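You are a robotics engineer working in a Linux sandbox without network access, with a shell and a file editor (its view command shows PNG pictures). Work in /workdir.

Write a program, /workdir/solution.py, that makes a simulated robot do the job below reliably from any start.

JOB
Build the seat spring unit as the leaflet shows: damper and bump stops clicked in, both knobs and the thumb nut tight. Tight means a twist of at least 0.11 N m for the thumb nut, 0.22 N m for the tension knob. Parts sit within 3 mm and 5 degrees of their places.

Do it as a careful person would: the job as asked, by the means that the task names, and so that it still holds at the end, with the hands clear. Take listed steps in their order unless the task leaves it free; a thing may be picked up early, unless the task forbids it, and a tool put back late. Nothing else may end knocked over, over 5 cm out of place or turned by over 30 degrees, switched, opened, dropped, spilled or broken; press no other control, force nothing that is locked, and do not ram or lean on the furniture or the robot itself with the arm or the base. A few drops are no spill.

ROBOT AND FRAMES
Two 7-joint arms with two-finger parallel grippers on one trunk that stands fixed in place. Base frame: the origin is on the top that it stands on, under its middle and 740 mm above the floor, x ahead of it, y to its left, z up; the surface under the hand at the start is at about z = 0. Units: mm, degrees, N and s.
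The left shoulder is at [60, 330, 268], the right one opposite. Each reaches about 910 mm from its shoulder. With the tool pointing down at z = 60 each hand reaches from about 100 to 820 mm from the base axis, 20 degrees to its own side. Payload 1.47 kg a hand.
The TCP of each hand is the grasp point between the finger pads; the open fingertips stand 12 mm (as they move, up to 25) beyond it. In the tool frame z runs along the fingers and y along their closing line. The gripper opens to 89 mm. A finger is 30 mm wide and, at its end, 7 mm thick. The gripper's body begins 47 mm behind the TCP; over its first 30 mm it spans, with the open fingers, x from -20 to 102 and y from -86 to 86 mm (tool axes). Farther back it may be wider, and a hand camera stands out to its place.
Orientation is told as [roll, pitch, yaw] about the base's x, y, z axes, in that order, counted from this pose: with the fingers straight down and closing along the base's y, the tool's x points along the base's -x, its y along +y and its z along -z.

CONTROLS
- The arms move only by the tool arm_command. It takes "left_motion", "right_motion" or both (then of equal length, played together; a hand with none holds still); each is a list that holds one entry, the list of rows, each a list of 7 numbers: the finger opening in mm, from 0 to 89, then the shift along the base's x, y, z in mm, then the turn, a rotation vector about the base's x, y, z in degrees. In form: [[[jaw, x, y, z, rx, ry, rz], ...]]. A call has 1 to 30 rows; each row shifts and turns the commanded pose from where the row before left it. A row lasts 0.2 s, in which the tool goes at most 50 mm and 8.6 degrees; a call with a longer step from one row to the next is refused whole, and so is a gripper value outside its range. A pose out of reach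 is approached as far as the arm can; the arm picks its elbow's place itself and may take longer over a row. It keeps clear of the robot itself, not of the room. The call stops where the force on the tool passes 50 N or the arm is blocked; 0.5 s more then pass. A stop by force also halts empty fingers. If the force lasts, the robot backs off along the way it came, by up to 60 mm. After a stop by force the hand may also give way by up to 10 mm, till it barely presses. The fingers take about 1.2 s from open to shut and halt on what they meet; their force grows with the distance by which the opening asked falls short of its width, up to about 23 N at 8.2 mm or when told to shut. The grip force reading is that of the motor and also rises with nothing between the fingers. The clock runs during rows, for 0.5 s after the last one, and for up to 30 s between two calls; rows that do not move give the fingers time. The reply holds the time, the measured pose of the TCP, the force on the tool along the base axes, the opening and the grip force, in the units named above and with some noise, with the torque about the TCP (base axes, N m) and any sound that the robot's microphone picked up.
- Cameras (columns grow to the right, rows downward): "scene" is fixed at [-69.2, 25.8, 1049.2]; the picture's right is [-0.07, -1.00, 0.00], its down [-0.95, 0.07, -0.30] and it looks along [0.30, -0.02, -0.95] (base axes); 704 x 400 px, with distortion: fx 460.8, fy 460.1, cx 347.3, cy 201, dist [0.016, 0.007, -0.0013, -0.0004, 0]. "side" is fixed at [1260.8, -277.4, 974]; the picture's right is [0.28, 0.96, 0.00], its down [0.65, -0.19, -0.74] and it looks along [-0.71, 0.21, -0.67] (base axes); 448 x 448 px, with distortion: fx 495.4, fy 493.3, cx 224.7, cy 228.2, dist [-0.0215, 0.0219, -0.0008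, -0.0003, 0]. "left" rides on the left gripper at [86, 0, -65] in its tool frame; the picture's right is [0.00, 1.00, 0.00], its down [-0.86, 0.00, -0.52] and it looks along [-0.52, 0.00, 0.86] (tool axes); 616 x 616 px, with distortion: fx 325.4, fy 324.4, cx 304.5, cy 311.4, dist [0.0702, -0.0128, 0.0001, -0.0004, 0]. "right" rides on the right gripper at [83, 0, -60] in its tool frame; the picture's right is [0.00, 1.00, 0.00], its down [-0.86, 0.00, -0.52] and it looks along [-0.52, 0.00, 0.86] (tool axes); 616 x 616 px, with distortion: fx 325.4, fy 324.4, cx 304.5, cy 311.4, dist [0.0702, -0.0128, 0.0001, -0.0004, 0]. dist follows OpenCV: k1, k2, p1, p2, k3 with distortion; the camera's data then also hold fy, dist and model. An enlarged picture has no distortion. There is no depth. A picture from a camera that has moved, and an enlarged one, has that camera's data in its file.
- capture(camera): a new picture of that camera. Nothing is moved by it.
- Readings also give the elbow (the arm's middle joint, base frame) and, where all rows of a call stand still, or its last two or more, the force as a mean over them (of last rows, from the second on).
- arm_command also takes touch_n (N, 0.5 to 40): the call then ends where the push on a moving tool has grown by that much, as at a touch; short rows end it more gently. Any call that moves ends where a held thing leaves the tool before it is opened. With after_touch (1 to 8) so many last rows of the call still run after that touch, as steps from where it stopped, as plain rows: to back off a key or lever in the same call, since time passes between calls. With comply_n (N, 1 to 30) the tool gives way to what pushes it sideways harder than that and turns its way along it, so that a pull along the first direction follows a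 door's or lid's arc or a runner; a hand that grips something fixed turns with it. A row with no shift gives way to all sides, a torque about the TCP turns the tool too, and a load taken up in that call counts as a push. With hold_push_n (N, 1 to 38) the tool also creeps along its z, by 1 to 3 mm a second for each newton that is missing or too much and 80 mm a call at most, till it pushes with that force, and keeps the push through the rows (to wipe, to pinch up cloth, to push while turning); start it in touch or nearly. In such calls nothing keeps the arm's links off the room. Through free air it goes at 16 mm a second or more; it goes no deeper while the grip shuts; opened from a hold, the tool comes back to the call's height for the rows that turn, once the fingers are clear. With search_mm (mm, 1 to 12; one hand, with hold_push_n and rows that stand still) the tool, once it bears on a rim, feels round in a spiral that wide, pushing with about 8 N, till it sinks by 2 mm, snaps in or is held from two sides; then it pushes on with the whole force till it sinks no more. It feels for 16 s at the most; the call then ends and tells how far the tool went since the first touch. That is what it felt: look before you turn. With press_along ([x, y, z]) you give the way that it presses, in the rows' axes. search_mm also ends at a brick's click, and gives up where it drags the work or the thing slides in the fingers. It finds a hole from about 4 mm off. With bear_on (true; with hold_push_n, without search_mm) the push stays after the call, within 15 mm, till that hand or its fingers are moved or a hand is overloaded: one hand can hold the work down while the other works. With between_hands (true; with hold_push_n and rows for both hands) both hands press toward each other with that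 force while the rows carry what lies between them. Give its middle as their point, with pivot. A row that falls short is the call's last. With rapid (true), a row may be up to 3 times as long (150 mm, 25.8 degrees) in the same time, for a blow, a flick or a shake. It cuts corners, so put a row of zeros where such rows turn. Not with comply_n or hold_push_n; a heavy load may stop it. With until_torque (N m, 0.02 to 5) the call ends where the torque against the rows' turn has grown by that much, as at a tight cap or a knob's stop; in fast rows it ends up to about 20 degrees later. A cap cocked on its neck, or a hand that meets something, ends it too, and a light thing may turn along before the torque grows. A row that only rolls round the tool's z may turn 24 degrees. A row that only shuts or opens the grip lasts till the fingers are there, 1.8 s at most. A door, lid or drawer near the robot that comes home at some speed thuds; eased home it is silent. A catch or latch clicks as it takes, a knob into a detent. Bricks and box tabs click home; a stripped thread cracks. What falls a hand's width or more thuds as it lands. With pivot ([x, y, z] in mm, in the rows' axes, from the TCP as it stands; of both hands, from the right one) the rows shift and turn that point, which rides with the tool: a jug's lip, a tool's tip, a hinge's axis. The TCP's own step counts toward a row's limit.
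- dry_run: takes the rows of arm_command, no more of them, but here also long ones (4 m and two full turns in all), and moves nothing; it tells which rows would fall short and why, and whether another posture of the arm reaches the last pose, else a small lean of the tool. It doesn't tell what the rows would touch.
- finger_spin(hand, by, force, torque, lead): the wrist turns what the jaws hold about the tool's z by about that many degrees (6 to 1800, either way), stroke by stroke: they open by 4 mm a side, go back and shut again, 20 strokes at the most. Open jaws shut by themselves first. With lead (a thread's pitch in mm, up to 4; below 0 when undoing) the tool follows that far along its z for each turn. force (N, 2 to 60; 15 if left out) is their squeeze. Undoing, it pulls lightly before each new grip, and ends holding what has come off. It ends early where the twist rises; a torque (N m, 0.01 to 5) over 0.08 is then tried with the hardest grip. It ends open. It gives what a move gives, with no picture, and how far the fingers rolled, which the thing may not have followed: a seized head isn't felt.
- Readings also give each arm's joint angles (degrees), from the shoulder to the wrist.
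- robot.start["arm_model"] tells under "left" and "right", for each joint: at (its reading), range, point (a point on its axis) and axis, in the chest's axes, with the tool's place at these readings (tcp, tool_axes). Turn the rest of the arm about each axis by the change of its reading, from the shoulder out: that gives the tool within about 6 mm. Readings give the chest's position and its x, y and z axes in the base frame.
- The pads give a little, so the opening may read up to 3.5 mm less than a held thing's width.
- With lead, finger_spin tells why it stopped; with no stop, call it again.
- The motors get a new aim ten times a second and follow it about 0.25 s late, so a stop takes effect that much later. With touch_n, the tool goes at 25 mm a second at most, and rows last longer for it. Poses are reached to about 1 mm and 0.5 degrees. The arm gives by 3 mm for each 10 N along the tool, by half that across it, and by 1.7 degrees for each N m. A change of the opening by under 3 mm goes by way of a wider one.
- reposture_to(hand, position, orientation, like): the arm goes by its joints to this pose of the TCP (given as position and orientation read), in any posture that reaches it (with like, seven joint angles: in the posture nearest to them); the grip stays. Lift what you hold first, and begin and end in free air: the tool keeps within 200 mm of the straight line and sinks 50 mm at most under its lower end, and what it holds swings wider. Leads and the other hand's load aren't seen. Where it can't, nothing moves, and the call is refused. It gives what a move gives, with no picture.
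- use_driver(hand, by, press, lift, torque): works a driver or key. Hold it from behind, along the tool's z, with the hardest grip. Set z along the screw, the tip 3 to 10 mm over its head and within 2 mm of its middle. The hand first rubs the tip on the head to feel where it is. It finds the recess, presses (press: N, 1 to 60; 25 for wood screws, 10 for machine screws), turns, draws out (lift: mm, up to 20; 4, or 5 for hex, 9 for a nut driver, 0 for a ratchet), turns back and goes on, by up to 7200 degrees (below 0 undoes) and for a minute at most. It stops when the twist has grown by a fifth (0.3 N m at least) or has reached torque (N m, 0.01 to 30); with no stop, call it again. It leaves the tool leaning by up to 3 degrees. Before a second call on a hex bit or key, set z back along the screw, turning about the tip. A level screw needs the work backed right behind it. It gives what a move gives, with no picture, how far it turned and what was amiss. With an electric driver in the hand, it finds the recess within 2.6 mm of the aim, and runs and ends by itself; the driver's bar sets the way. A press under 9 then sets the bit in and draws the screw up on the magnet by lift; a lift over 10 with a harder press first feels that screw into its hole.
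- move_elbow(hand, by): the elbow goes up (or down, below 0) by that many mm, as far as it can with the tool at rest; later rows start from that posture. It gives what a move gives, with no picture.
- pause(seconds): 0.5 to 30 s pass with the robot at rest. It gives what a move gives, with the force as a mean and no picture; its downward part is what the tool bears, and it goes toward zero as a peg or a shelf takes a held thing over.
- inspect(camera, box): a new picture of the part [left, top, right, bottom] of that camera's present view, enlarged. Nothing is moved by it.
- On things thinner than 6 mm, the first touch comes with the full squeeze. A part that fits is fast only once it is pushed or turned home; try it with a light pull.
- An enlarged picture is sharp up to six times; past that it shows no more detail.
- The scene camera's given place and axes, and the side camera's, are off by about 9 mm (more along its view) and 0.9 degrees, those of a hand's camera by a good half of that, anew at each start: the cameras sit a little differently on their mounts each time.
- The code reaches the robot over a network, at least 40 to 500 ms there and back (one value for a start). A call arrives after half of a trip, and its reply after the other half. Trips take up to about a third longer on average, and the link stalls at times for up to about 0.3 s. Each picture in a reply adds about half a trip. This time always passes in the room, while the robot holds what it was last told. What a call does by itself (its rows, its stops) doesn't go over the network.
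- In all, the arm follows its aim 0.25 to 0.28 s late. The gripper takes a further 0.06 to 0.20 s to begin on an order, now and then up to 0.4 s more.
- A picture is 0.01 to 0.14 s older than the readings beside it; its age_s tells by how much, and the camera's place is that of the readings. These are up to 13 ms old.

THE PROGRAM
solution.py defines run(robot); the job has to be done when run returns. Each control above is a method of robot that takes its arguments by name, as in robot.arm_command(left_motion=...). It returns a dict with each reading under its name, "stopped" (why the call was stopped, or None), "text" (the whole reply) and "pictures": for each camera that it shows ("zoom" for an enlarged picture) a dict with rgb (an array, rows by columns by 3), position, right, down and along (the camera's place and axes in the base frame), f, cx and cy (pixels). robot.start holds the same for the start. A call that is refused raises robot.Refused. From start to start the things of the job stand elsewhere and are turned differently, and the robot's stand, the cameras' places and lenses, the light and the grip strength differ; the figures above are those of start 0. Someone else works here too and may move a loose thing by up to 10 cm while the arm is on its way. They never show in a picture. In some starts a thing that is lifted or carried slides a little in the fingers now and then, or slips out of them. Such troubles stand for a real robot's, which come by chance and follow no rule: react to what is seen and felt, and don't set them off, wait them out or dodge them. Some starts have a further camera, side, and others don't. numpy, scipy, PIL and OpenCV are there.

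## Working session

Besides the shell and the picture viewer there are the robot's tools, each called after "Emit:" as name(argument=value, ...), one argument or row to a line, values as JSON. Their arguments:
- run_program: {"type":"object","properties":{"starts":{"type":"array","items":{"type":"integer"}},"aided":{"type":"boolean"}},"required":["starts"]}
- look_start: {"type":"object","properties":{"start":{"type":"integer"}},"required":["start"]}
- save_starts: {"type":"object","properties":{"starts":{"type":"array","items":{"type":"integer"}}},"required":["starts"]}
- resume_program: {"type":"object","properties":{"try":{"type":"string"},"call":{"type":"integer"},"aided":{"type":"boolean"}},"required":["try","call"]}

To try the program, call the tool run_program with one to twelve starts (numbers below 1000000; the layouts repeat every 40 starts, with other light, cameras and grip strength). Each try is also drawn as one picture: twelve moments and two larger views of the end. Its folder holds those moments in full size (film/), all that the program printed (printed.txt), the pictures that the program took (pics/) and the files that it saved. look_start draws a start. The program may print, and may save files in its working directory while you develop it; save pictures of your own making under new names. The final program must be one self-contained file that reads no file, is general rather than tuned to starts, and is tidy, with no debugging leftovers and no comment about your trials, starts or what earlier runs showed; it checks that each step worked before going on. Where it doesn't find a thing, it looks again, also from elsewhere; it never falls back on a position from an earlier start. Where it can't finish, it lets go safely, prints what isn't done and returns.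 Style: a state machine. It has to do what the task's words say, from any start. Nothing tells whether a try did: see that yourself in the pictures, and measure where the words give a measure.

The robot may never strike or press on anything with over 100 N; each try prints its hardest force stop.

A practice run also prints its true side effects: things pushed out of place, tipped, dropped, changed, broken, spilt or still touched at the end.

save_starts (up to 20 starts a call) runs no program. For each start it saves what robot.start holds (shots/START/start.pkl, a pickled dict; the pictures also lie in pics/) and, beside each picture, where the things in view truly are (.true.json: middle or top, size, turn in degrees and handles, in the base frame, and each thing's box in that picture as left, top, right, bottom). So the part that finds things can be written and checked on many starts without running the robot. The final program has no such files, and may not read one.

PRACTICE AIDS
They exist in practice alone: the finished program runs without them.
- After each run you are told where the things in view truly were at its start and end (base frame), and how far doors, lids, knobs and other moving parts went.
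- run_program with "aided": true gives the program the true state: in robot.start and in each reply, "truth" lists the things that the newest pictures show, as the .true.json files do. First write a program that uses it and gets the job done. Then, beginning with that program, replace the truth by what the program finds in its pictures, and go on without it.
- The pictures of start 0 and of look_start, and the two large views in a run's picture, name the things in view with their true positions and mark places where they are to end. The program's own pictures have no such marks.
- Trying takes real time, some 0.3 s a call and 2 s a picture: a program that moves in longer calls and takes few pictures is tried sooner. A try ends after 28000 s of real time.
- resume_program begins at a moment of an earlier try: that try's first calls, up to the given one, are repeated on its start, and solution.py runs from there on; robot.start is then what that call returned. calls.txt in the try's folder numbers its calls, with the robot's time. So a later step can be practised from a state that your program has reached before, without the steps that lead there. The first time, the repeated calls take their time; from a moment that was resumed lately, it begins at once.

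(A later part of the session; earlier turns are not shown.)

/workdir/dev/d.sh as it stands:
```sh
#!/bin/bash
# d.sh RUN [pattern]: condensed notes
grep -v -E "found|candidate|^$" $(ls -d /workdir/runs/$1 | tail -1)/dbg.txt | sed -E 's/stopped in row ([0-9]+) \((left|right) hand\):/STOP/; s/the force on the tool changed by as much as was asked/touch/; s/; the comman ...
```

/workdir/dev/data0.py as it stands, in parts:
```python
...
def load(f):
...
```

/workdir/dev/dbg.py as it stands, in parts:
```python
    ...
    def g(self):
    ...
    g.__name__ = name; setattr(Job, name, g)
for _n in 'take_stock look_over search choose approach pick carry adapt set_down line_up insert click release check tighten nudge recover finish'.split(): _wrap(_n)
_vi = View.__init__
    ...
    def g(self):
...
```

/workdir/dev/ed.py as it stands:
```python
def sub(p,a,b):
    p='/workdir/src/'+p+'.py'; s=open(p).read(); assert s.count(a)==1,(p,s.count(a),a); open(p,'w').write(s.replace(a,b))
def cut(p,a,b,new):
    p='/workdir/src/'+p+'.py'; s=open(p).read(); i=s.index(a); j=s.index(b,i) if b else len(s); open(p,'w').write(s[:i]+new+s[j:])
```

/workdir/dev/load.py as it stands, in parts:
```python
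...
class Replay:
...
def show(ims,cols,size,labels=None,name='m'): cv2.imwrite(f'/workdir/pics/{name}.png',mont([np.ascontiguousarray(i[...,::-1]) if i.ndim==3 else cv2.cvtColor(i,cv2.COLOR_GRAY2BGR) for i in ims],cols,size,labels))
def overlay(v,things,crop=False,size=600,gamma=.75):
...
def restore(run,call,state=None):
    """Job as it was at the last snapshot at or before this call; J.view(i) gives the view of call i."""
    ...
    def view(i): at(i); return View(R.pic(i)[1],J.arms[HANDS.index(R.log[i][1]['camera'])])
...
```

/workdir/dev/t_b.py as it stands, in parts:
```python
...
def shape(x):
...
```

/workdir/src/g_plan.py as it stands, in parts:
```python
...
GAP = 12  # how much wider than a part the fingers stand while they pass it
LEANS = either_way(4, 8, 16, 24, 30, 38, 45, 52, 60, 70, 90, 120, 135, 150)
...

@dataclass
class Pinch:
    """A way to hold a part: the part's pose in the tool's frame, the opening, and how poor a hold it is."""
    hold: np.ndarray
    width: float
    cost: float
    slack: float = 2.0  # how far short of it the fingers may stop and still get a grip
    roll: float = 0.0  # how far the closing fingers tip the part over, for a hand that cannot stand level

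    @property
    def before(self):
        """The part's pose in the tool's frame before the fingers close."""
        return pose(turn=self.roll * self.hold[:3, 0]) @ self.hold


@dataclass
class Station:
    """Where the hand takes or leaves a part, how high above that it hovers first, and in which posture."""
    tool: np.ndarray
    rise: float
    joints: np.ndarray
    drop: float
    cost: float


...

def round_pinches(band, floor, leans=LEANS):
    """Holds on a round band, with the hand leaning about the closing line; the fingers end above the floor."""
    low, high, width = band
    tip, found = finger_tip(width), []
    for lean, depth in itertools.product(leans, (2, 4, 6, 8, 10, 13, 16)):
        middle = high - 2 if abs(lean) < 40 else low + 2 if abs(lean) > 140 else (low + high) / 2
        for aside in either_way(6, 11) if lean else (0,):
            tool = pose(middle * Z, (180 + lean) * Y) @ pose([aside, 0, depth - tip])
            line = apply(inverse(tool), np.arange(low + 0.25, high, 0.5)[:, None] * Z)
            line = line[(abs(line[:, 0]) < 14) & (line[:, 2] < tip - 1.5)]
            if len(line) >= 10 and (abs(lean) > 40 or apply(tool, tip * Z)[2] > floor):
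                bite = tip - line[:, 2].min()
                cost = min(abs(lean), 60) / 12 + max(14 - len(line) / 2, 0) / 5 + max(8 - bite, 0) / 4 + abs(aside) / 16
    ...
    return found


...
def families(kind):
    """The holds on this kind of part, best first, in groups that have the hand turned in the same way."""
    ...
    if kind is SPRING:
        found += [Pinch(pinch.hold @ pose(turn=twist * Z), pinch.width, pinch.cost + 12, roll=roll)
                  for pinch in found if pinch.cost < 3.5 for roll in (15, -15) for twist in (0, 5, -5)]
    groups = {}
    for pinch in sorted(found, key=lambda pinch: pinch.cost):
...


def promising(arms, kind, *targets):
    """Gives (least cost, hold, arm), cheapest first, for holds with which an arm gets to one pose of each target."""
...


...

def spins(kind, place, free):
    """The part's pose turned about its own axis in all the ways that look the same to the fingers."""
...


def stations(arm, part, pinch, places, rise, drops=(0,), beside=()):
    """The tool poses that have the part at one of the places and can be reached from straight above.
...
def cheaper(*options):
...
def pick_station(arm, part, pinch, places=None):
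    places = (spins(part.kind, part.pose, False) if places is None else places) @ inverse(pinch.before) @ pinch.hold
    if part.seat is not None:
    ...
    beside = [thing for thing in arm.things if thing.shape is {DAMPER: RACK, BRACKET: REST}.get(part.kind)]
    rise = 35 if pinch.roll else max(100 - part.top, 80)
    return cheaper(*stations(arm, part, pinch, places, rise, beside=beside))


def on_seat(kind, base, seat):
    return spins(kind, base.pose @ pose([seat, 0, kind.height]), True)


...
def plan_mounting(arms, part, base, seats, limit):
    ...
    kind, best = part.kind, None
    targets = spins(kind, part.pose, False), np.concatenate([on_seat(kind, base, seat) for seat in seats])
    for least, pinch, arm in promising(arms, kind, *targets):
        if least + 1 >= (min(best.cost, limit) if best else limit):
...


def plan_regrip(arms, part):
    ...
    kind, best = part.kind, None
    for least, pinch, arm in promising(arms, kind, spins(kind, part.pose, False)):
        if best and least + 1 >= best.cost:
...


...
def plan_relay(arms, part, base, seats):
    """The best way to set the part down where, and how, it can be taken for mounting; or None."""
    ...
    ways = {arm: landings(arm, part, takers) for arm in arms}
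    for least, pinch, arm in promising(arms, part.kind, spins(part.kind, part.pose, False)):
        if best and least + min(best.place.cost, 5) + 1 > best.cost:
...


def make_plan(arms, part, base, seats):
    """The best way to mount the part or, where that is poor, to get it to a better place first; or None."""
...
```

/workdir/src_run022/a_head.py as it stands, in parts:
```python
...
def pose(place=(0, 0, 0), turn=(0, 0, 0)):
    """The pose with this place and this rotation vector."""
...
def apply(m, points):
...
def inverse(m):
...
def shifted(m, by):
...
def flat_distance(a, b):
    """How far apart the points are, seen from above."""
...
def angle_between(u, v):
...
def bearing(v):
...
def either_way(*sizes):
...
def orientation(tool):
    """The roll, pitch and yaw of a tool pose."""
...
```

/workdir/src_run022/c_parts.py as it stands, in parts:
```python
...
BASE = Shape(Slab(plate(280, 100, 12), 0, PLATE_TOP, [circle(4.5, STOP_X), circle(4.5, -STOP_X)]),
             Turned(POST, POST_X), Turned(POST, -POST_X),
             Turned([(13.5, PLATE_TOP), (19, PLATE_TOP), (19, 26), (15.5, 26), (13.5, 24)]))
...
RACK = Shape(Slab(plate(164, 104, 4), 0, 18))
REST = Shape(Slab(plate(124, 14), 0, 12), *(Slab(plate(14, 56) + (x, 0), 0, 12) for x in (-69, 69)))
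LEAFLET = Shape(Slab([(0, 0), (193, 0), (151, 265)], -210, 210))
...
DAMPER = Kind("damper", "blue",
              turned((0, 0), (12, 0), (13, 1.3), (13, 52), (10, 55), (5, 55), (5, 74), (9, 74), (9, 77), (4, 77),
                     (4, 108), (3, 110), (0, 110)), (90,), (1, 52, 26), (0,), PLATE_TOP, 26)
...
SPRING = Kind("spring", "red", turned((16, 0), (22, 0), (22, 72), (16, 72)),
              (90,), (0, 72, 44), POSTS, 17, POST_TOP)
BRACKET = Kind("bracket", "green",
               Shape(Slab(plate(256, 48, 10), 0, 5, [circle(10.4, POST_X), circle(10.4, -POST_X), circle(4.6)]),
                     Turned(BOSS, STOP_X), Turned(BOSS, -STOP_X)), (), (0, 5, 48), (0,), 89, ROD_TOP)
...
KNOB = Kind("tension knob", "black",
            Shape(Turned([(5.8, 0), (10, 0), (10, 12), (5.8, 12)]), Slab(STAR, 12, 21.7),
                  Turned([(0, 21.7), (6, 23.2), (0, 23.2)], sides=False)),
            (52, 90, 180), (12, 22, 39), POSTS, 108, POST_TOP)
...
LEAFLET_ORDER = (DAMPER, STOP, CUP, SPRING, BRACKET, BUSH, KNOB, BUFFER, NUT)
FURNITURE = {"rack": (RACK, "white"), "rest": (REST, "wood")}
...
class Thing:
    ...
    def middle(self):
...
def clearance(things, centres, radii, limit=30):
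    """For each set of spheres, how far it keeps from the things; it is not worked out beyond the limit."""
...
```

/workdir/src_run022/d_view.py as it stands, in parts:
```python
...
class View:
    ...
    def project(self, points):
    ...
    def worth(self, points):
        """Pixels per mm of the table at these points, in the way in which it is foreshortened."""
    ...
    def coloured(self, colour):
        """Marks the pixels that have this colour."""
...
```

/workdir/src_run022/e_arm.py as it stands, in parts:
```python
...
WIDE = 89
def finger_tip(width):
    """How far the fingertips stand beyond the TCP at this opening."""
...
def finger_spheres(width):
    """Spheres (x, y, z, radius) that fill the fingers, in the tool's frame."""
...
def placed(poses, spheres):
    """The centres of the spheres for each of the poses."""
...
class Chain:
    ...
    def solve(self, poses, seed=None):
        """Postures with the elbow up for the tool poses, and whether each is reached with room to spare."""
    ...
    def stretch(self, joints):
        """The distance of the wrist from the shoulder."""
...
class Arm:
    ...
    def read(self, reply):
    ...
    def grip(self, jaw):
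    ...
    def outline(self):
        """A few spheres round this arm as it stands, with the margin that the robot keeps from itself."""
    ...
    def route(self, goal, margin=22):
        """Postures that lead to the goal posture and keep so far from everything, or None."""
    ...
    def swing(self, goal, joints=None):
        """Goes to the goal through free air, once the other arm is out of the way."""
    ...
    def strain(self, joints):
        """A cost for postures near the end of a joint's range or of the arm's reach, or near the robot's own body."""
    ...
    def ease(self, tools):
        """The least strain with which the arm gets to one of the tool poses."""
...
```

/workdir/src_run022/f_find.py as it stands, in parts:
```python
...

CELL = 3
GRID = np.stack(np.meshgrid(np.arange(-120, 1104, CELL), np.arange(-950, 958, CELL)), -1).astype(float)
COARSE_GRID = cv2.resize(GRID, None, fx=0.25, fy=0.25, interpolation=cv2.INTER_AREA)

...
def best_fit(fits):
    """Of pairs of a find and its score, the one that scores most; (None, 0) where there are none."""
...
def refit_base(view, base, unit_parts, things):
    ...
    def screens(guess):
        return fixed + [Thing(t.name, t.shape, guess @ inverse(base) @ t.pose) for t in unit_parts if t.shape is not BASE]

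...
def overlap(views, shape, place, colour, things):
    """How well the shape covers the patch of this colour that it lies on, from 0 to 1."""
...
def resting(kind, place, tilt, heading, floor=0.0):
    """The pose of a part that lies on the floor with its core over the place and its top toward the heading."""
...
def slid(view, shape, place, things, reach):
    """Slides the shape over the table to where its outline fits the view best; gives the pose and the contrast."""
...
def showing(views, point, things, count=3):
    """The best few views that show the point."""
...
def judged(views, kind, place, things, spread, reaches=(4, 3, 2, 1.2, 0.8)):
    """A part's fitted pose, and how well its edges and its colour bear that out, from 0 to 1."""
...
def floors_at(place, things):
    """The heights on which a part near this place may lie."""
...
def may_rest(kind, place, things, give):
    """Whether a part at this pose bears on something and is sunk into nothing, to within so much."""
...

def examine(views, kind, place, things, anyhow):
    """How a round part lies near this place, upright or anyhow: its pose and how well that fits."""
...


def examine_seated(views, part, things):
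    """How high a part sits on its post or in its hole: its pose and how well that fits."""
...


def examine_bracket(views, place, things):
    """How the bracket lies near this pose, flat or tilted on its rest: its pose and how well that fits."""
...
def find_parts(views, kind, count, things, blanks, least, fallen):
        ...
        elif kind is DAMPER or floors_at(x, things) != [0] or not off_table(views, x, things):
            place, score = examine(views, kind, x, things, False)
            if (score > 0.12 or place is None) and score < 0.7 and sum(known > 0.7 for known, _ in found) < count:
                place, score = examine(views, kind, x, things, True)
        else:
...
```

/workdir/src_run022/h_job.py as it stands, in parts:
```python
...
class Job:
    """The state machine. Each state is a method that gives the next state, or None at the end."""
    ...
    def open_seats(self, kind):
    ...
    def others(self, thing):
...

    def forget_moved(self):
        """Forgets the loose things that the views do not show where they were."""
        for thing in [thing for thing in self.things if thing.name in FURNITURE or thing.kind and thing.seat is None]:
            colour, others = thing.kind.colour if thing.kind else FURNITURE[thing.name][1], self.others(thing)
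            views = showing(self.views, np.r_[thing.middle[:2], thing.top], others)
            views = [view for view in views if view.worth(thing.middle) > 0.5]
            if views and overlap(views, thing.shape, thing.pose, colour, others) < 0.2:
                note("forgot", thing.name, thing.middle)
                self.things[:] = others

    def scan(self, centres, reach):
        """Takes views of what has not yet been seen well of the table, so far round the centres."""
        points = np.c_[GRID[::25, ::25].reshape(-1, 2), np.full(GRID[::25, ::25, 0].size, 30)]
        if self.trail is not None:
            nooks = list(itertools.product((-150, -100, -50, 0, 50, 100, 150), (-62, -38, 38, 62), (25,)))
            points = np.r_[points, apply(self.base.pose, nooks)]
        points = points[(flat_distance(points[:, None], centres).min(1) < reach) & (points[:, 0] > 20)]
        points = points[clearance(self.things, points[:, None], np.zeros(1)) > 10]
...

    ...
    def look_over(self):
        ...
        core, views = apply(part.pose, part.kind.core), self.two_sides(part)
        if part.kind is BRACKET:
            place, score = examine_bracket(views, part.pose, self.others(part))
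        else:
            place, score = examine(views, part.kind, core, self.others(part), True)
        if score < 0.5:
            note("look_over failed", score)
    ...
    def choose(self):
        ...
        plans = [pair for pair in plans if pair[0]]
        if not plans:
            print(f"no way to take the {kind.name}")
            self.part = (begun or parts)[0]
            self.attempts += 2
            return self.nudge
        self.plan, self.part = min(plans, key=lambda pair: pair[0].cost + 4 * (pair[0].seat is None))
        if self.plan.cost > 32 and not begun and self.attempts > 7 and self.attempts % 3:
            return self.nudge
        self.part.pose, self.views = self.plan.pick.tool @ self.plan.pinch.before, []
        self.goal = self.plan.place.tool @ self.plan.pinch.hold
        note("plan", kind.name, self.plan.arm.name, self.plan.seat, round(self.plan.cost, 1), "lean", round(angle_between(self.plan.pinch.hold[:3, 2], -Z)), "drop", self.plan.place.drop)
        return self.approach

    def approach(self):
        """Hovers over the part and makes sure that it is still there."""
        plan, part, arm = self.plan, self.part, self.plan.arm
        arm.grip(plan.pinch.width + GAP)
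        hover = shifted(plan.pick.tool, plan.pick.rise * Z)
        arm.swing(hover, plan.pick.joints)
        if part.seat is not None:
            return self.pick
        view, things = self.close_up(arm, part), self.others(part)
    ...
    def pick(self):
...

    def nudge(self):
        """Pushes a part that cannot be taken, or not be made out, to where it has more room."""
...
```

View /workdir/pics/m.png

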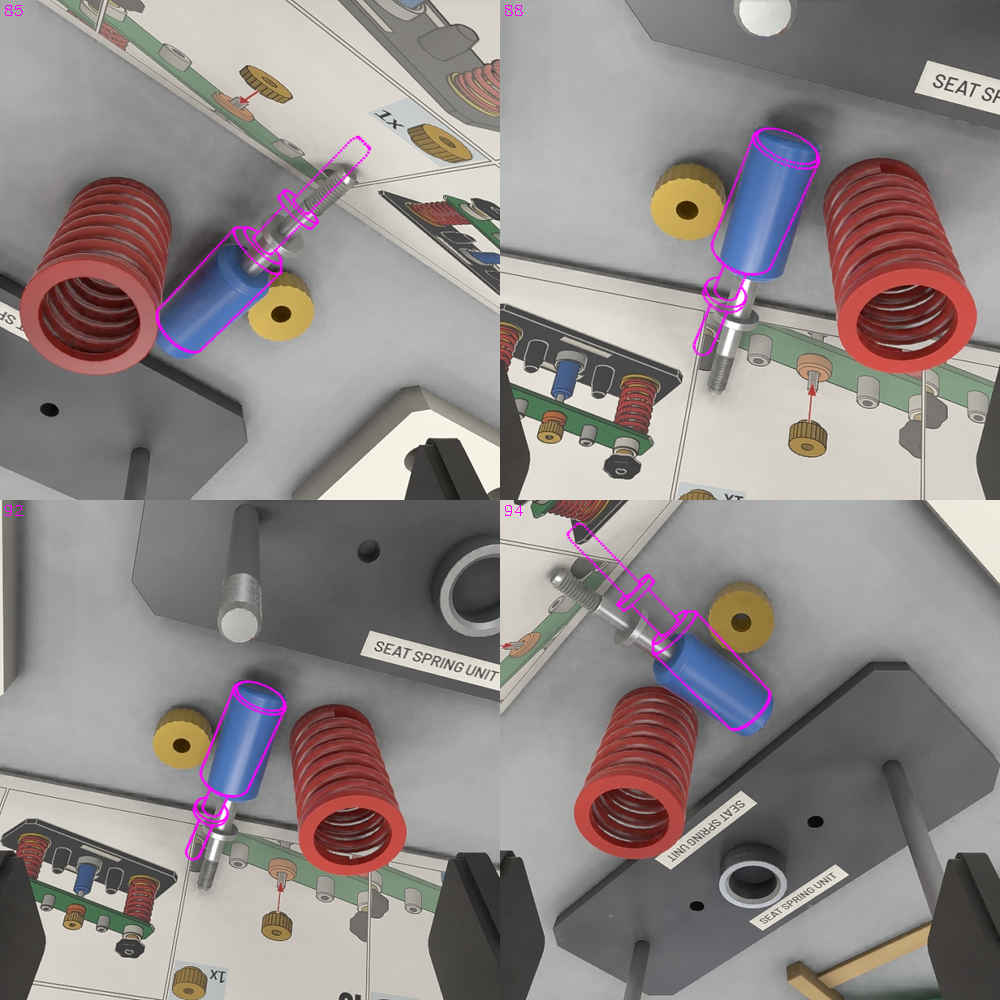

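```bash
cd /workdir && export OMP_NUM_THREADS=1
cat > /tmp/e.py <<'E'
exec(open('dev/ed.py').read())
cut('f_find','def examine(views, kind, place, things, anyhow):','def examine_seated','''def examine(views, kind, place, things, tilts):
    """How a round part lies near this place, with about one of these tilts: its pose and how well that fits."""
    floors = floors_at(place, things) or [0]
    views = showing(views, np.r_[place[:2], min(0.8 * kind.shape.high[2], 40) + max(floors)], things)
    tries = []
    for floor, tilt in itertools.product(floors if views else (), tilts):
        for heading in range(0, 360, 20) if tilt % 180 else (0, 20, 40) if kind is KNOB else (0,):
            guess, contrast = slid(views[0], kind.shape, resting(kind, place, tilt, heading, floor), things, 14)
            if may_rest(kind, guess, things, 8):
                cover = overlap(views, kind.shape, guess, kind.colour, things)
                tries.append((contrast + cover + (tilt % 180 == 0) / 4, tilt, guess))
    found = []
    for _, tilt, guess in sorted(tries, key=lambda entry: -entry[0])[:10]:
        guess, score = judged(views, kind, guess, things, [4, 4, 0, 0, 0, 10 * (tilt % 180 > 0 or kind is KNOB)])
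        found.append((guess, score - 0.03 * (tilt > 0) - 0.05 * (tilt in PROPPED)))
        if len(tilts) > 1 and len(views) > 1:
            guess, score = judged(views, kind, guess, things, [4, 4, 6, 10, 10, 10], (7, 5, 4, 3, 2, 1.2, 0.8))
            found.append((guess, score - 0.08))
    return best_fit(pair for pair in found if may_rest(kind, pair[0], things, 3))


''')
sub('f_find','examine(views, kind, x, things, False)','examine(views, kind, x, things, (0,))')
sub('f_find','examine(views, kind, x, things, True)','examine(views, kind, x, things, (0, *kind.tilts))')
sub('f_find','CELL = 3\n','CELL = 3\nPROPPED = (20, 40, 58, 75, 105, 122, 140, 160)  # tilts of a part that leans on another thing\n')
sub('f_find','''        return fixed + [Thing(t.name, t.shape, guess @ inverse(base) @ t.pose) for t in unit_parts if t.shape is not BASE]''',
'''        change = guess @ inverse(base)
        return fixed + [Thing(part.name, part.shape, change @ part.pose) for part in unit_parts if part.kind]''')
E
python /tmp/e.py; cat > /tmp/t1.py <<'E'
exec(open('dev/load.py').read())
ims=[];lab=[]
for call,vs in ((88,(85,88)),(94,(92,94)),(112,(108,112)),(129,(126,129))):
    J=restore('022_start131',call,'nudge'); part=J.part
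    core=apply(restore('022_start131',vs[0]-1,'look_over').part.pose,DAMPER.core)
    V=[J.view(i) for i in vs]
    t=time.time(); a=examine(V,DAMPER,core,J.others(part),(0,90)); t1=time.time()
    b=examine(V,DAMPER,core,J.others(part),PROPPED); t2=time.time()
    for p,s in (a,b): print(call,None if p is None else (apply(p,DAMPER.shape.middle),round(angle_between(p[:3,2],Z)),round(bearing(p[:,2]))),round(s,2))
    print(round(t1-t),round(t2-t1))
    ims+=[overlay(v,[(part.shape,b[0])],False,400) for v in V]; lab+=[str(i) for i in vs]
show(ims,4,400,lab)
E
python /tmp/t1.py
```

```text
88 (array([ 592.7, -153.4,   13. ]), 90, 40) 0.61
88 (array([ 588.2, -156.5,   26. ]), 76, 39) 0.65
4 11
94 (array([ 546.5, -192.8,   13. ]), 90, -134) 0.63
94 (array([ 586.6, -154.4,   26. ]), 75, 44) 0.81
5 10
112 (array([ 567.1, -149.3,   13. ]), 90, -141) 0.56
112 (array([ 605.5, -113. ,   13.9]), 108, 44) 0.58
4 9
129 (array([ 588.2, -140.1,   13. ]), 90, 37) 0.53
129 (array([ 579.8, -123.6,   47.6]), 42, 61) 0.5
4 9
```

View /workdir/pics/m.png

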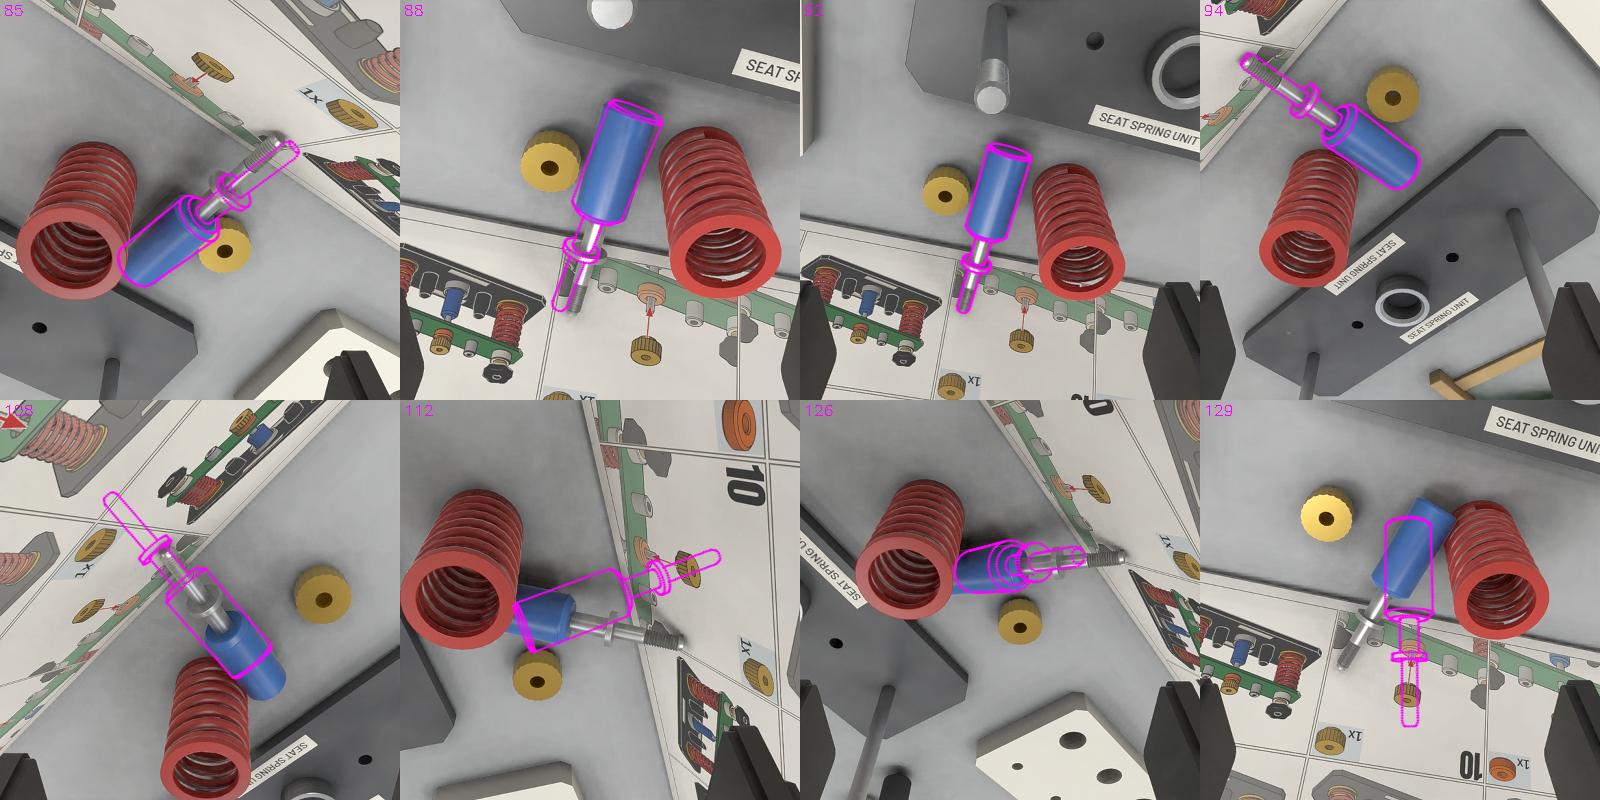

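```bash
cd /workdir && export OMP_NUM_THREADS=1 && cat > /tmp/t1.py <<'E'
exec(open('dev/load.py').read())
J=restore('022_start131',94,'nudge'); part=J.part
core=apply(restore('022_start131',91,'look_over').part.pose,DAMPER.core)
V=[J.view(i) for i in (92,94)]
part.pose,s=examine(V,DAMPER,core,J.others(part),PROPPED)
pickle.dump(part.pose,open('/tmp/p131.pkl','wb'))
def tell(p): return p and (p.arm.name,p.seat,round(p.cost,1),round(angle_between(p.pinch.hold[:3,2],-Z)),round(p.pick.cost,1),round(p.place.cost,1))
near=sorted([t for t in J.others(part) if t.kind],key=lambda t:flat_distance(t.middle,part.middle))[:2]
print([(t.name,t.middle) for t in near])
all_=list(J.things)
for gone in ([],near[:1],near[1:],near):
    J.things[:]=[t for t in all_ if t not in gone]
    t=time.time(); p=make_plan(J.arms,part,J.base,[0]); print([g.name for g in gone],tell(p),round(time.time()-t))
J.things[:]=all_
for n in near:
    t=time.time(); p=plan_relay(J.arms,n,J.base,n.kind.seats); print(n.name,tell(p),p and (p.place.tool@p.pinch.hold)[:3,3],round(time.time()-t))
E
python /tmp/t1.py
```

```text
[('thumb nut', array([ 594.6, -184.2,    8.5])), ('spring', array([ 535.1, -140.9,   36. ]))]
[] None 7
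['thumb nut'] None 6
['spring'] ('right', None, np.float64(18.2), 90, np.float64(3.1), np.float64(9.1)) 9
['thumb nut', 'spring'] ('right', 0, np.float64(12.6), 45, np.float64(4.2), np.float64(3.3)) 19
thumb nut ('right', None, np.float64(3.9), 4, np.float64(1.2), np.float64(1.3)) [330.  10.  -0.] 1
spring ('right', None, np.float64(1.5), 0, np.float64(0.4), np.float64(1.1)) [330.  10.   0.] 2
```

```bash
cd /workdir && export OMP_NUM_THREADS=1 && cat > /tmp/t2.py <<'E'
exec(open('dev/load.py').read())
J=restore('022_start127',344,'nudge'); part=J.part; arm=J.arms[1]
L=[t for t in J.things if t.name=='leaflet'][0]; print(part.middle, apply(L.pose,L.shape.corners)[[0,1,4,5]])
top=apply(part.pose,72*Z) if part.pose[2,2]>0 else part.pose[:3,3]
print(top)
for roll in (0,8,15,20,25,30,36):
    w=56+roll/2; tip=finger_tip(44); T=[];K=[]
    for s in (1,-1):
      for lean in range(-60,61,4):
        for yaw in range(0,360,6):
            t=pose(turn=yaw*Z)@pose(turn=s*roll*X)@pose(turn=(180+lean)*Y)
            centre=top-(7+22*np.tan(np.radians(roll)))*Z
            T.append(shifted(t,centre-apply(t,(tip-4)*Z))); K.append((s*roll,lean,yaw))
    T=np.array(T); q,fine=arm.chain.solve(T); T,q,K=T[fine],q[fine],np.array(K)[fine]
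    q2,f2=arm.chain.solve(pose(35*Z)@T,q)
    room=arm.room(q,w,J.others(part)); st=arm.strain(q)
    room=np.where(f2,room,-99)
    for k in np.argsort(-room)[:2]: print(roll,K[k],round(room[k],1),'strain',round(st[k],1),'stretch',arm.chain.stretch(q[k:k+1]).round(),np.round(orientation(T[k])))
E
python /tmp/t2.py
```

```text
[ 863.2 -257.    36. ] [[ 810.1 -190.7   -0. ]
 [ 390.1 -193.     0. ]
 [ 811.1 -383.7   -0. ]
 [ 391.1 -386.     0. ]]
[ 863.2 -257.    72. ]
0 [  0  20 180] -16.7 strain 2.0 stretch [645.] [  0.  20. 180.]
0 [  0  20 180] -16.7 strain 2.0 stretch [645.] [  0.  20. 180.]
8 [  8  20 186] -6.8 strain 2.0 stretch [645.] [   9.   20. -171.]
8 [  8  20 192] -9.8 strain 1.8 stretch [642.] [   9.   20. -165.]
15 [ 15  20 186] -2.5 strain 2.1 stretch [646.] [  16.   19. -169.]
15 [ 15  20 192] -4.2 strain 1.7 stretch [640.] [  16.   19. -163.]
20 [ 20  20 192] -1.4 strain 1.6 stretch [640.] [  21.   19. -161.]
20 [ 20  20 198] -3.8 strain 1.2 stretch [633.] [  21.   19. -155.]
25 [ 25  20 192] 1.9 strain 1.7 stretch [640.] [  26.   18. -159.]
25 [ 25  16 204] -0.6 strain 1.5 stretch [637.] [  26.   14. -149.]
30 [ 30  20 192] 3.2 strain 1.7 stretch [641.] [  32.   17. -158.]
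30 [ 30  16 204] 2.3 strain 1.3 stretch [634.] [  31.   14. -148.]
36 [ 36  16 204] 2.8 strain 1.2 stretch [632.] [  37.   13. -146.]
36 [ 36  20 198] 1.3 strain 1.0 stretch [631.] [  38.   16. -150.]
```

```bash
cd /workdir && export OMP_NUM_THREADS=1 && cat dev/rec.py; grep -n "GAP" src/*.py; bash dev/d.sh 016_start7 170 | grep -A12 "plan spring" | head -50; bash dev/d.sh 022_start127 170 | tail -22
```

```text
# ---- development recorder
import pickle as _pk, time as _tm, traceback as _tb
np.set_printoptions(precision=1, suppress=True, linewidth=200)
class _Rec:
    def __init__(s, robot):
        s._r, s.Refused, s.start, s.log = robot, robot.Refused, robot.start, []
        s._add('start', {}, robot.start)
    def _add(s, name, k, r):
        r = dict(r, real=_tm.time(), cpu=_tm.process_time())
        if 'pictures' in r: r['pictures'] = {c: {a: b for a, b in p.items() if a != 'rgb'} for c, p in r['pictures'].items()}
        s.log.append((name, k, r))
    def __getattr__(s, name):
        def f(**k):
            k0 = _tm.time()
            try: r = getattr(s._r, name)(**k)
            except s.Refused as e:
                s.log.append((name, k, {'refused': str(e)})); raise
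            s._add(name, k, r); s.log[-1][2]['took'] = _tm.time() - k0
            if len(s.log) % 40 == 0: _pk.dump(s.log, open('log.pkl', 'wb'))
            return r
        return f
_run = run
def run(robot):
    global REC
    REC = rec = _Rec(robot); t = _tm.time()
    try: _run(rec)
    except Exception as e: note(_tb.format_exc()[-900:]); print('CRASH', repr(e)[:100])
    finally:
        _pk.dump(rec.log, open('log.pkl', 'wb')); print('calls', len(rec.log), 'real', round(_tm.time() - t), 'cpu', round(_tm.process_time()), 'MB', __import__('resource').getrusage(0).ru_maxrss // 1024, 'began', _tm.strftime('%H:%M:%S', _tm.gmtime(t)))
src/g_plan.py:4:GAP = 12  # how much wider than a part the fingers stand while they pass it
src/g_plan.py:51:    tests = [(finger_spheres(pinch.width + gap), 0.8) for gap in (GAP, 3)] + [(hand_spheres(pinch.width), 2.5)]
src/g_plan.py:146:    tools, opening, found = upright_tools(places, pinch), pinch.width + GAP, []
src/h_job.py:259:        arm.grip(plan.pinch.width + GAP)
src/h_job.py:351:        arm.grip(plan.pinch.width + GAP)
src/h_job.py:483:            arm.grip(min(max(arm.width, plan.pinch.width) + GAP, WIDE))
src/h_job.py:504:                    arm.grip(self.plan.pinch.width + GAP)
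[146 331s] plan spring cup right -100 3.6 lean 0 drop 48
[149 344s] seen [609.5 -137.6 -0.] [-0.7 -0.2 -0.] 0 0.98
[153 353s] gripped 30.0 [0.7 0.8 -0.1]
[159 364s] held [-0. -0.3 -0.4] [0.1 -0.2 -0.] 0.95 30.0
[160 364s] base support 0.96
[160 364s] base [0.6 -0.2 -0.] -0.18
[161 367s] over [-0.5 -0.1 121.5] [0.1 -0.1 -0.2]
[162 371s] down [0.8 0.2 46.4] [-2.1 -2.7 -0.2] False 
[165 374s] check [0.3 0.1 -0.2] 0.98
[165 374s] plan spring cup left 100 6.4 lean 38 drop 0
[172 392s] seen [801.3 28.6 0.] [0.2 -0.6 0.] 0 0.97
[176 401s] gripped 29.9 [0.4 0.2 1.5]
[181 408s] held [0.1 0.6 -0.5] [0.2 0.4 -0.1] 0.93 29.9
[182 408s] base support 0.95
[182 408s] base [-0.2 0.6 -0.] 0.03
[185 414s] over [-0.6 -0.1 121.3] [-0.1 0.2 -0.1]
[186 420s] down [-0.2 -1.1 0.4] [-0.6 0.7 3.5] False 
[189 424s] check [-0.3 -0.7 0.1] 1.0
[199 443s] look_over spring [863.2 -256.8 37.4] 0 105 0.78
[199 443s] plan spring right 100 4.0 lean 38 drop 0
[202 478s] seen [831. -46.7 0.] [0. 0.3 0.] 0 0.8
[207 488s] gripped 43.9 [1.1 -0.2 0.4]
[212 496s] held [-0. -0.3 -0.5] [-0. -0. 0.] 0.93 43.9
[213 496s] base support 0.91
[213 496s] base [1.1 0. 0.] -0.04
[214 498s] over [0.4 -0.4 116.4] [-0. 0.1 0.1]
[215 504s] down [-0.6 -0.6 0.4] [0.4 0. 0.] False 
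[218 508s] check [-1. 0.1 -1.] 0.77
[218 508s] plan spring right -100 21.8 lean 24 drop 0
[222 546s] seen [863.5 -256.7 1.4] [0.2 0.2 -0.] 0 0.89
[227 556s] gripped 44.7 [0.4 1.7 3.5]
[233 570s] held [1. -1.1 -1.9] [1.1 -0.9 0.4] 0.68 42.7
[234 570s] base support 0.89
[234 570s] base [0.6 -0.3 0.] -0.07
[235 572s] over [-0.3 0.5 115.6] [0.2 0.1 0.3]
[236 577s] down [0.9 0.6 19.8] [0.2 0.5 -1.8] True 
[237 580s] down [0.5 0.3 5.6] [-0.8 0.6 -0.2] True 
[238 581s] down [0.8 0.8 5.6] [-0.8 -0.2 0.8] True 
[239 599s] searched [0.6 3.9 4.1] [-6.3 -1.6 8.] None 
[240 601s] down [1.3 3.4 4.1] [-0.7 -1. 1.9] True 
[243 604s] check [1.2 2.1 0.7] 0.84
[344 726s] nudge spring [863.2 -257. 36.] None
[346 760s] again [('spring', array([862.7, -257.2, 36.]), 0)]
[346 760s] missing [] 1
[352 770s] look_over spring [863. -257.1 36.] 0 53 0.89
[352 770s] nudge spring [863. -257.1 36.] None
[354 803s] again [('spring', array([863.1, -257.1, 36.]), 0)]
[354 803s] missing [] 1
[360 814s] look_over spring [863.3 -256.7 36.] 0 7 0.8
[360 814s] nudge spring [863.3 -256.7 36.] None
[362 848s] again [('spring', array([862.7, -257.3, 36.]), 0)]
[362 848s] missing [] 1
[368 859s] look_over spring [863.1 -256.8 36.] 0 56 0.9
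[368 859s] nudge spring [863.1 -256.8 36.] None
[370 892s] again [('spring', array([863. , -257.5, 36.]), 0)]
[370 892s] missing [] 1
[375 905s] look_over spring [863.2 -256.9 36.] 0 38 0.9
[375 905s] nudge spring [863.2 -256.9 36.] None
[377 939s] again [('spring', array([862.8, -257.6, 36.]), 0)]
[377 939s] missing [] 1
[383 953s] look_over spring [863.5 -257. 36.] 0 60 0.9
[383 953s] nudge spring [863.5 -257. 36.] None
[383 953s] DEV CAP
```

```bash
cd /workdir && export OMP_NUM_THREADS=1 && cat > /tmp/e.py <<'E'
exec(open('dev/ed.py').read())
cut('g_plan','''    @property
    def before(self):''','''

@dataclass
class Station''','''    @property
    def opening(self):
        """How wide the fingers stand while they pass the part."""
        return self.width + GAP + abs(self.roll) / 2

    @property
    def before(self):
        """The part's pose in the tool's frame before the fingers close."""
        pivot = (finger_tip(self.width) - 6) * Z
        return pose(pivot, self.roll * self.hold[:3, 0]) @ shifted(self.hold, -pivot)

    def tipped(self, places):
        """The part's poses once the fingers have closed on it at these places."""
        return places @ inverse(self.before) @ self.hold
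''')
sub('g_plan','GAP = 12  # how much wider than a part the fingers stand while they pass it','GAP = 12  # how much wider than a part the fingers stand at least while they pass it')
sub('g_plan','def round_pinches(band, floor, leans=LEANS):','def round_pinches(band, floor, leans=LEANS, depths=(2, 4, 6, 8, 10, 13, 16)):')
sub('g_plan','itertools.product(leans, (2, 4, 6, 8, 10, 13, 16)):','itertools.product(leans, depths):')
sub('g_plan','''                  for pinch in found if pinch.cost < 3.5 for roll in (15, -15) for twist in (0, 5, -5)]
''','''                  for roll in (15, -15, 27, -27) for twist in (0, 5, -5)
                  for pinch in round_pinches(kind.band, floor, either_way(16, 20, 24, 30), [9 + 0.4 * abs(roll)])]
''')
sub('g_plan','pinch.width, pinch.cost + 12, roll=roll)','pinch.width, pinch.cost + 8 + abs(roll) / 4, roll=roll)')
cut('g_plan','def promising(','def spins(','''def promising(arms, part, seats=()):
    """Gives (least cost, hold, arm), cheapest first, for holds with which an arm gets to the part and to a seat."""
    groups = itertools.product(families(part.kind), arms)
    queue = [(group[0].cost, n, group, arm) for n, (group, arm) in enumerate(groups)]
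    heapq.heapify(queue)
    serial, places = itertools.count(len(queue)), spins(part.kind, part.pose, False)
    while queue:
        cost, _, entry, arm = heapq.heappop(queue)
        if isinstance(entry, Pinch):
            yield cost, entry, arm
            continue
        extra = 0.3 * arm.parked
        for target in (entry[0].tipped(places), *([np.concatenate(seats)] if seats else [])):
            tools = upright_tools(target, entry[0]) if extra < np.inf else ()
            extra += arm.ease(pose(20 * Z) @ tools) if len(tools) else np.inf
        for pinch in entry if extra < np.inf else ():
            heapq.heappush(queue, (pinch.cost + extra, next(serial), pinch, arm))


def upright_tools(places, pinch):
    """Those tool poses for the part at the places in which the fingers close level and do not point up."""
    tools = places @ inverse(pinch.hold)
    return tools[(abs(tools[:, 2, 1]) < 0.27 + abs(pinch.roll) / 100) & (tools[:, 2, 2] < 0.05)]


''')
sub('g_plan','upright_tools(places, pinch), pinch.width + GAP, []','upright_tools(places, pinch), pinch.opening, []')
sub('g_plan','places = (spins(part.kind, part.pose, False) if places is None else places) @ inverse(pinch.before) @ pinch.hold',
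 'places = pinch.tipped(spins(part.kind, part.pose, False) if places is None else places)')
cut('g_plan','''    rise = 35 if pinch.roll''','''

def on_seat''','''    if pinch.roll:
        return cheaper(*stations(arm, part, pinch, places, 35, beside=[t for t in arm.things if t.shape is LEAFLET]))
    return cheaper(*stations(arm, part, pinch, places, max(100 - part.top, 80), beside=beside))
''')
sub('g_plan','''    targets = spins(kind, part.pose, False), np.concatenate([on_seat(kind, base, seat) for seat in seats])
    for least, pinch, arm in promising(arms, kind, *targets):''','''    for least, pinch, arm in promising(arms, part, [on_seat(kind, base, seat) for seat in seats]):''')
sub('g_plan','promising(arms, kind, spins(kind, part.pose, False))','promising(arms, part)')
sub('g_plan','promising(arms, part.kind, spins(part.kind, part.pose, False))','promising(arms, part)')
s=open('src/h_job.py').read()
s=s.replace('arm.grip(plan.pinch.width + GAP)','arm.grip(plan.pinch.opening)').replace('arm.grip(self.plan.pinch.width + GAP)','arm.grip(self.plan.pinch.opening)').replace('min(max(arm.width, plan.pinch.width) + GAP, WIDE)','min(max(arm.width + GAP, plan.pinch.opening), WIDE)')
open('src/h_job.py','w').write(s)
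E
python /tmp/e.py; cat > /tmp/t2.py <<'E'
exec(open('dev/load.py').read())
def tell(p): return p and (p.arm.name,p.seat,round(p.cost,1),'lean',round(angle_between(p.pinch.hold[:3,2],-Z)),'roll',p.pinch.roll,round(p.pick.cost,1),round(p.place.cost,1),np.round(orientation(p.pick.tool)))
for run,call,st in (('022_start127',344,'nudge'),('022_start127',360,'nudge'),('022_start127',383,'nudge')):
    J=restore(run,call,st); part=J.part
    t=time.time(); p=make_plan(J.arms,part,J.base,J.open_seats(SPRING)); print(tell(p),round(time.time()-t))
    if p: print(p.arm.room(p.arm.chain.solve(p.pick.tool[None],p.pick.joints)[0],p.pinch.opening,J.others(part)), clearance([part],placed(p.pick.tool[None],finger_spheres(p.pinch.opening)),finger_spheres(0)[:,3]), p.arm.route(p.pick.joints) is not None,p.arm.route(p.pick.joints,8) is not None)
E
python /tmp/t2.py
```

```text
('right', -100, np.float64(18.9), 'lean', 20, 'roll', -27, np.float64(2.1), np.float64(0.4), array([  28.,   18., -156.])) 40
[5.5] [8.5] True True
('right', -100, np.float64(18.9), 'lean', 20, 'roll', -27, np.float64(2.1), np.float64(0.4), array([  28.,   18., -156.])) 40
[5.8] [8.5] True True
('right', -100, np.float64(18.9), 'lean', 20, 'roll', -27, np.float64(2.1), np.float64(0.4), array([  28.,   18., -156.])) 43
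[5.7] [8.5] True True
```

```bash
cd /workdir && export OMP_NUM_THREADS=1 && cat > /tmp/e.py <<'E'
exec(open('dev/ed.py').read())
sub('f_find','def examine_seated(views, part, things):','''def patch_middle(views, colour, near):
    """The middle of that space round this point which has the colour in all the views."""
    steps = np.arange(-36, 37, 3)
    points = near + np.stack(np.meshgrid(steps, steps, steps), -1).reshape(-1, 3)
    points = points[points[:, 2] > 0]
    for view in views:
        columns, rows = np.clip(view.project(points), 0, view.size - 1).astype(int).T
        points = points[view.coloured(colour)[rows, columns]]
    return points.mean(0) if len(points) > 20 else near


def examine_closely(views, part, things):
    """How a part lies, from close views; it may also lean on something. Gives its pose and how well that fits."""
    if part.kind is BRACKET:
        return examine_bracket(views, part.pose, things)
    kind, core = part.kind, apply(part.pose, part.kind.core)
    fits = [examine(views, kind, core, things, (0, *kind.tilts))]
    if fits[0][1] < 0.7 and len(views) > 1:
        core = patch_middle(views, kind.colour, core)
        fits += [examine(views, kind, core, things, tilts) for tilts in ((0, *kind.tilts), PROPPED)]
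    return best_fit(fits)


def examine_seated(views, part, things):''')
sub('h_job','''        if part.kind is BRACKET:
            place, score = examine_bracket(views, part.pose, self.others(part))
        else:
            place, score = examine(views, part.kind, core, self.others(part), True)
''','''        place, score = examine_closely(views, part, self.others(part))
''')
cut('h_job','    def forget_moved(self):','    def scan(','''    def forget_moved(self):
        """Forgets the loose things that the views do not show where they were, and follows those pushed a little."""
        for thing in [thing for thing in self.things if thing.name in FURNITURE or thing.kind and thing.seat is None]:
            colour, others = thing.kind.colour if thing.kind else FURNITURE[thing.name][1], self.others(thing)
            views = showing(self.views, np.r_[thing.middle[:2], thing.top], others)
            views = [view for view in views if view.worth(thing.middle) > 0.5]
            share = overlap(views, thing.shape, thing.pose, colour, others) if views else 1
            if share < 0.2:
                note("forgot", thing.name, thing.middle)
                self.things[:] = others
            elif share < 0.7:
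                place = slid(views[0], thing.shape, thing.pose, others, 25)[0]
                if overlap(views, thing.shape, place, colour, others) > share + 0.15:
                    note("followed", thing.name, thing.middle, (place - thing.pose)[:3, 3])
                    thing.pose, thing.sure = place, False

''')
cut('h_job','''        if not plans:
            print(f"no way''','    def approach(self):','''        if not plans:
            print(f"no way to take the {kind.name}")
            self.part = (begun or parts)[0]
            self.attempts += 2
            return self.make_room
        plan, self.part = min(plans, key=lambda pair: pair[0].cost + 4 * (pair[0].seat is None))
        if plan.cost > 32 and not begun and self.attempts > 7 and self.attempts % 3:
            return self.make_room
        self.plan = plan
        return self.approach

''')
sub('h_job','''        plan, part, arm = self.plan, self.part, self.plan.arm
        arm.grip(plan.pinch.opening)
        hover = shifted(plan.pick.tool, plan.pick.rise * Z)
        arm.swing(hover, plan.pick.joints)
''','''        plan, part, arm = self.plan, self.part, self.plan.arm
        part.pose, self.goal, self.views = plan.pick.tool @ plan.pinch.before, plan.place.tool @ plan.pinch.hold, []
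        note("plan", part.name, arm.name, plan.seat, round(plan.cost, 1), "lean", round(angle_between(plan.pinch.hold[:3, 2], -Z)), "drop", plan.place.drop, "roll", plan.pinch.roll)
        arm.grip(plan.pinch.opening)
        arm.swing(shifted(plan.pick.tool, plan.pick.rise * Z), plan.pick.joints)
''')
sub('h_job','''    def nudge(self):''','''    def make_room(self):
        """Sets a loose part down elsewhere that stands too close to the one which cannot be taken."""
        part, points = self.part, placed(self.part.pose[None], self.part.shape.spheres)
        loose = [thing for thing in self.others(part) if thing.kind and thing.seat is None]
        gaps = {thing: clearance([thing], points, np.zeros(1), 100)[0] - 0.7 * thing.top for thing in loose}
        for thing in sorted((thing for thing in loose if gaps[thing] < 20), key=gaps.get):
            note("make_room", part.name, thing.name, round(gaps[thing]), thing.sure)
            if not thing.sure:
                self.part = thing
                return self.look_over
            self.plan = plan_relay(self.arms, thing, self.base, thing.kind.seats)
            if self.plan:
                self.part, part.sure = thing, False
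                return self.approach
        return self.nudge

    def nudge(self):''')
E
python /tmp/e.py; sed -i "s/tighten nudge recover/tighten make_room nudge recover/" dev/dbg.py
cat > dev/resume.py <<'E'

# ---- development: go on from a snapshot of an earlier try (dev/resume.txt: RUN CALL STATE)
import pickle as _pk, glob as _gl
def run(robot):
    _n, _c, _st = open('/workdir/dev/resume.txt').read().split()
    d = sorted(_gl.glob(f'/workdir/runs/{_n}'))[-1]; log = _pk.load(open(d + '/log.pkl', 'rb')); snaps = _pk.load(open(d + '/snap.pkl', 'rb'))
    S = [s for s in snaps if s['call'] <= int(_c)][-1]
    now = robot.start; first = log[0][2]
    for p in first['pictures'].values(): p['rgb'] = np.zeros((616, 616, 3), np.uint8)
    robot.start = first; J = Job(robot)
    K = {k.name: k for k in LEAFLET_ORDER}; SH = dict(base=BASE, leaflet=LEAFLET, rack=RACK, rest=REST); del J.things[4:]
    for n, p, seat, home, sure, fast in S['things'][4:]: J.things.append(Thing(n, K[n].shape if n in K else SH[n], p, K.get(n), seat, fast, home, sure))
    J.base = [t for t in J.things if t.name == 'base'][0]; J.part = None if S['part'] is None else J.things[S['part']]
    r = [r for _, _, r in log[:int(_c) + 1] if 'left_position' in r][-1]
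    S0 = [s for s in snaps if s['state'] == 'choose'][0]
    for a, (m, w, h, j, p, l) in zip(J.arms, S['arms']):
        a.mount, a.white, a.hold, a.jaw, a.parked = m, w, h, j, p; a.read(r); a.aim = a.pose; a.keep_out = a.outline()
        a.ground = cv2.convexHull(np.float32([t[1][:2, 3] for t in S0['things'][4:] if t[0] != 'leaflet']))[:, 0].astype(float)
    J.survey = getattr(J, _st); J.run()
E
cat > /tmp/t1.py <<'E'
exec(open('dev/load.py').read())
for c0,call,vs in ((83,88,(85,88)),(90,94,(92,94)),(106,112,(108,112)),(124,129,(126,129)),(145,150,(147,150))):
    J=restore('022_start131',c0,'look_over'); part=J.part
    note=print
    J.forget_moved()
    vs=[i for i in range(c0+1,call+1) if i in J.R.files]
    V=[J.view(i) for i in vs]
    t=time.time(); p,s=examine_closely(V,part,J.others(part)); t1=time.time()
    print(call,None if p is None else (apply(p,DAMPER.shape.middle),round(angle_between(p[:3,2],Z)),round(bearing(p[:,2]))),round(s,2),round(t1-t))
print([(i,[(t['name'],t['centre']) for t in r['truth'] if t['name'] in ('damper',)]) for i,(n,k,r) in enumerate(J.R.log[:151]) if i in (85,94,112,129,150)])
E
python /tmp/t1.py; ls runs/022_start127; tail -5 runs/022_start127/calls.txt; sed -n 338,346p runs/022_start127/calls.txt | cut -c1-150
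```

```text
88 (array([ 586.3, -154.7,   26.2]), 74, 43) 0.81 16
94 (array([ 588.6, -156.1,   25.1]), 76, 40) 0.68 16
followed spring [ 535.1 -140.9   36. ] [-7.2 16.   0. ]
112 (array([ 587. , -134.1,   28.1]), 72, 27) 0.85 18
followed spring [ 535.1 -140.9   36. ] [-6.5 15.7  0. ]
129 (array([ 587.2, -134.6,   27.8]), 72, 27) 0.87 19
followed spring [ 535.1 -140.9   36. ] [-5.4 15.7  0. ]
150 (array([ 589.4, -136.1,   23.8]), 80, 22) 0.69 20
[(85, [('damper', [586.0, -155.0, 27.0])]), (94, [('damper', [586.0, -155.0, 27.0])]), (112, [('damper', [587.0, -134.0, 28.0])]), (129, [('damper', [587.0, -134.0, 28.0])]), (150, [('damper', [587.0, -134.0, 28.0])])]
calls.txt
dbg.txt
film
film.png
log.pkl
pics
printed.txt
snap.pkl
solution.py
382 953.3 s reposture_to
383 953.4 s inspect
384 984.5 s reposture_to
385 987.0 s reposture_to
386 989.6 s reposture_to
338 717.0 s reposture_to
339 717.1 s capture
340 720.1 s reposture_to
341 720.2 s inspect
342 723.8 s reposture_to
343 726.4 s reposture_to
344 726.5 s inspect
345 760.0 s reposture_to
346 760.1 s capture
```

```bash
cd /workdir && export OMP_NUM_THREADS=1 && cat > /tmp/t1.py <<'E'
exec(open('dev/load.py').read())
for c0,call,vs in ((90,94,(92,94)),(145,150,(147,150))):
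    J=restore('022_start131',c0,'look_over'); part=J.part
    J.forget_moved()
    vs=[i for i in range(c0+1,call+1) if i in J.R.files]
    V=[J.view(i) for i in vs]; O=J.others(part)
    p,s=examine_closely(V,part,O)
    def tell(p,s): print(call,(apply(p,DAMPER.shape.middle),round(angle_between(p[:3,2],Z)),round(bearing(p[:,2]))),round(s,2),may_rest(DAMPER,p,O,3))
    tell(p,s)
    q=p
    for k in range(2):
        q,s=judged(V,DAMPER,q,O,[4,4,6,10,10,10],(7,5,4,3,2,1.2,0.8)); tell(q,s)
    core=apply(p,DAMPER.core)
    for turn in (*(6*p[:3,0],-6*p[:3,0],6*p[:3,1],-6*p[:3,1]),):
        q,s=judged(V,DAMPER,pose(core,turn)@shifted(p,-core),O,[4,4,6,10,10,10],(4,3,2,1.2,0.8)); tell(q,s)
E
python /tmp/t1.py
```

```text
94 (array([ 588.6, -156.1,   25.1]), 76, 40) 0.68 True
94 (array([ 588.5, -155.9,   25. ]), 76, 40) 0.74 True
94 (array([ 588.5, -155.9,   25. ]), 76, 40) 0.75 True
94 (array([ 590.3, -157.8,   24.2]), 77, 37) 0.67 True
94 (array([ 586.5, -154.4,   26. ]), 75, 44) 0.89 True
94 (array([ 589.1, -155.6,   23.5]), 79, 40) 0.73 True
94 (array([ 587.4, -156.2,   26.9]), 72, 40) 0.74 True
150 (array([ 589.4, -136.1,   23.8]), 80, 22) 0.69 True
150 (array([ 589.3, -136.1,   23.8]), 79, 22) 0.77 True
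150 (array([ 589.4, -136.1,   23.8]), 79, 22) 0.77 True
150 (array([ 590.1, -138.3,   24. ]), 79, 17) 0.69 True
150 (array([ 587.5, -133.3,   25.6]), 77, 30) 0.83 True
150 (array([ 589.3, -136.2,   23.6]), 80, 22) 0.77 True
150 (array([ 588.1, -134.7,   26.6]), 75, 26) 0.87 True
```

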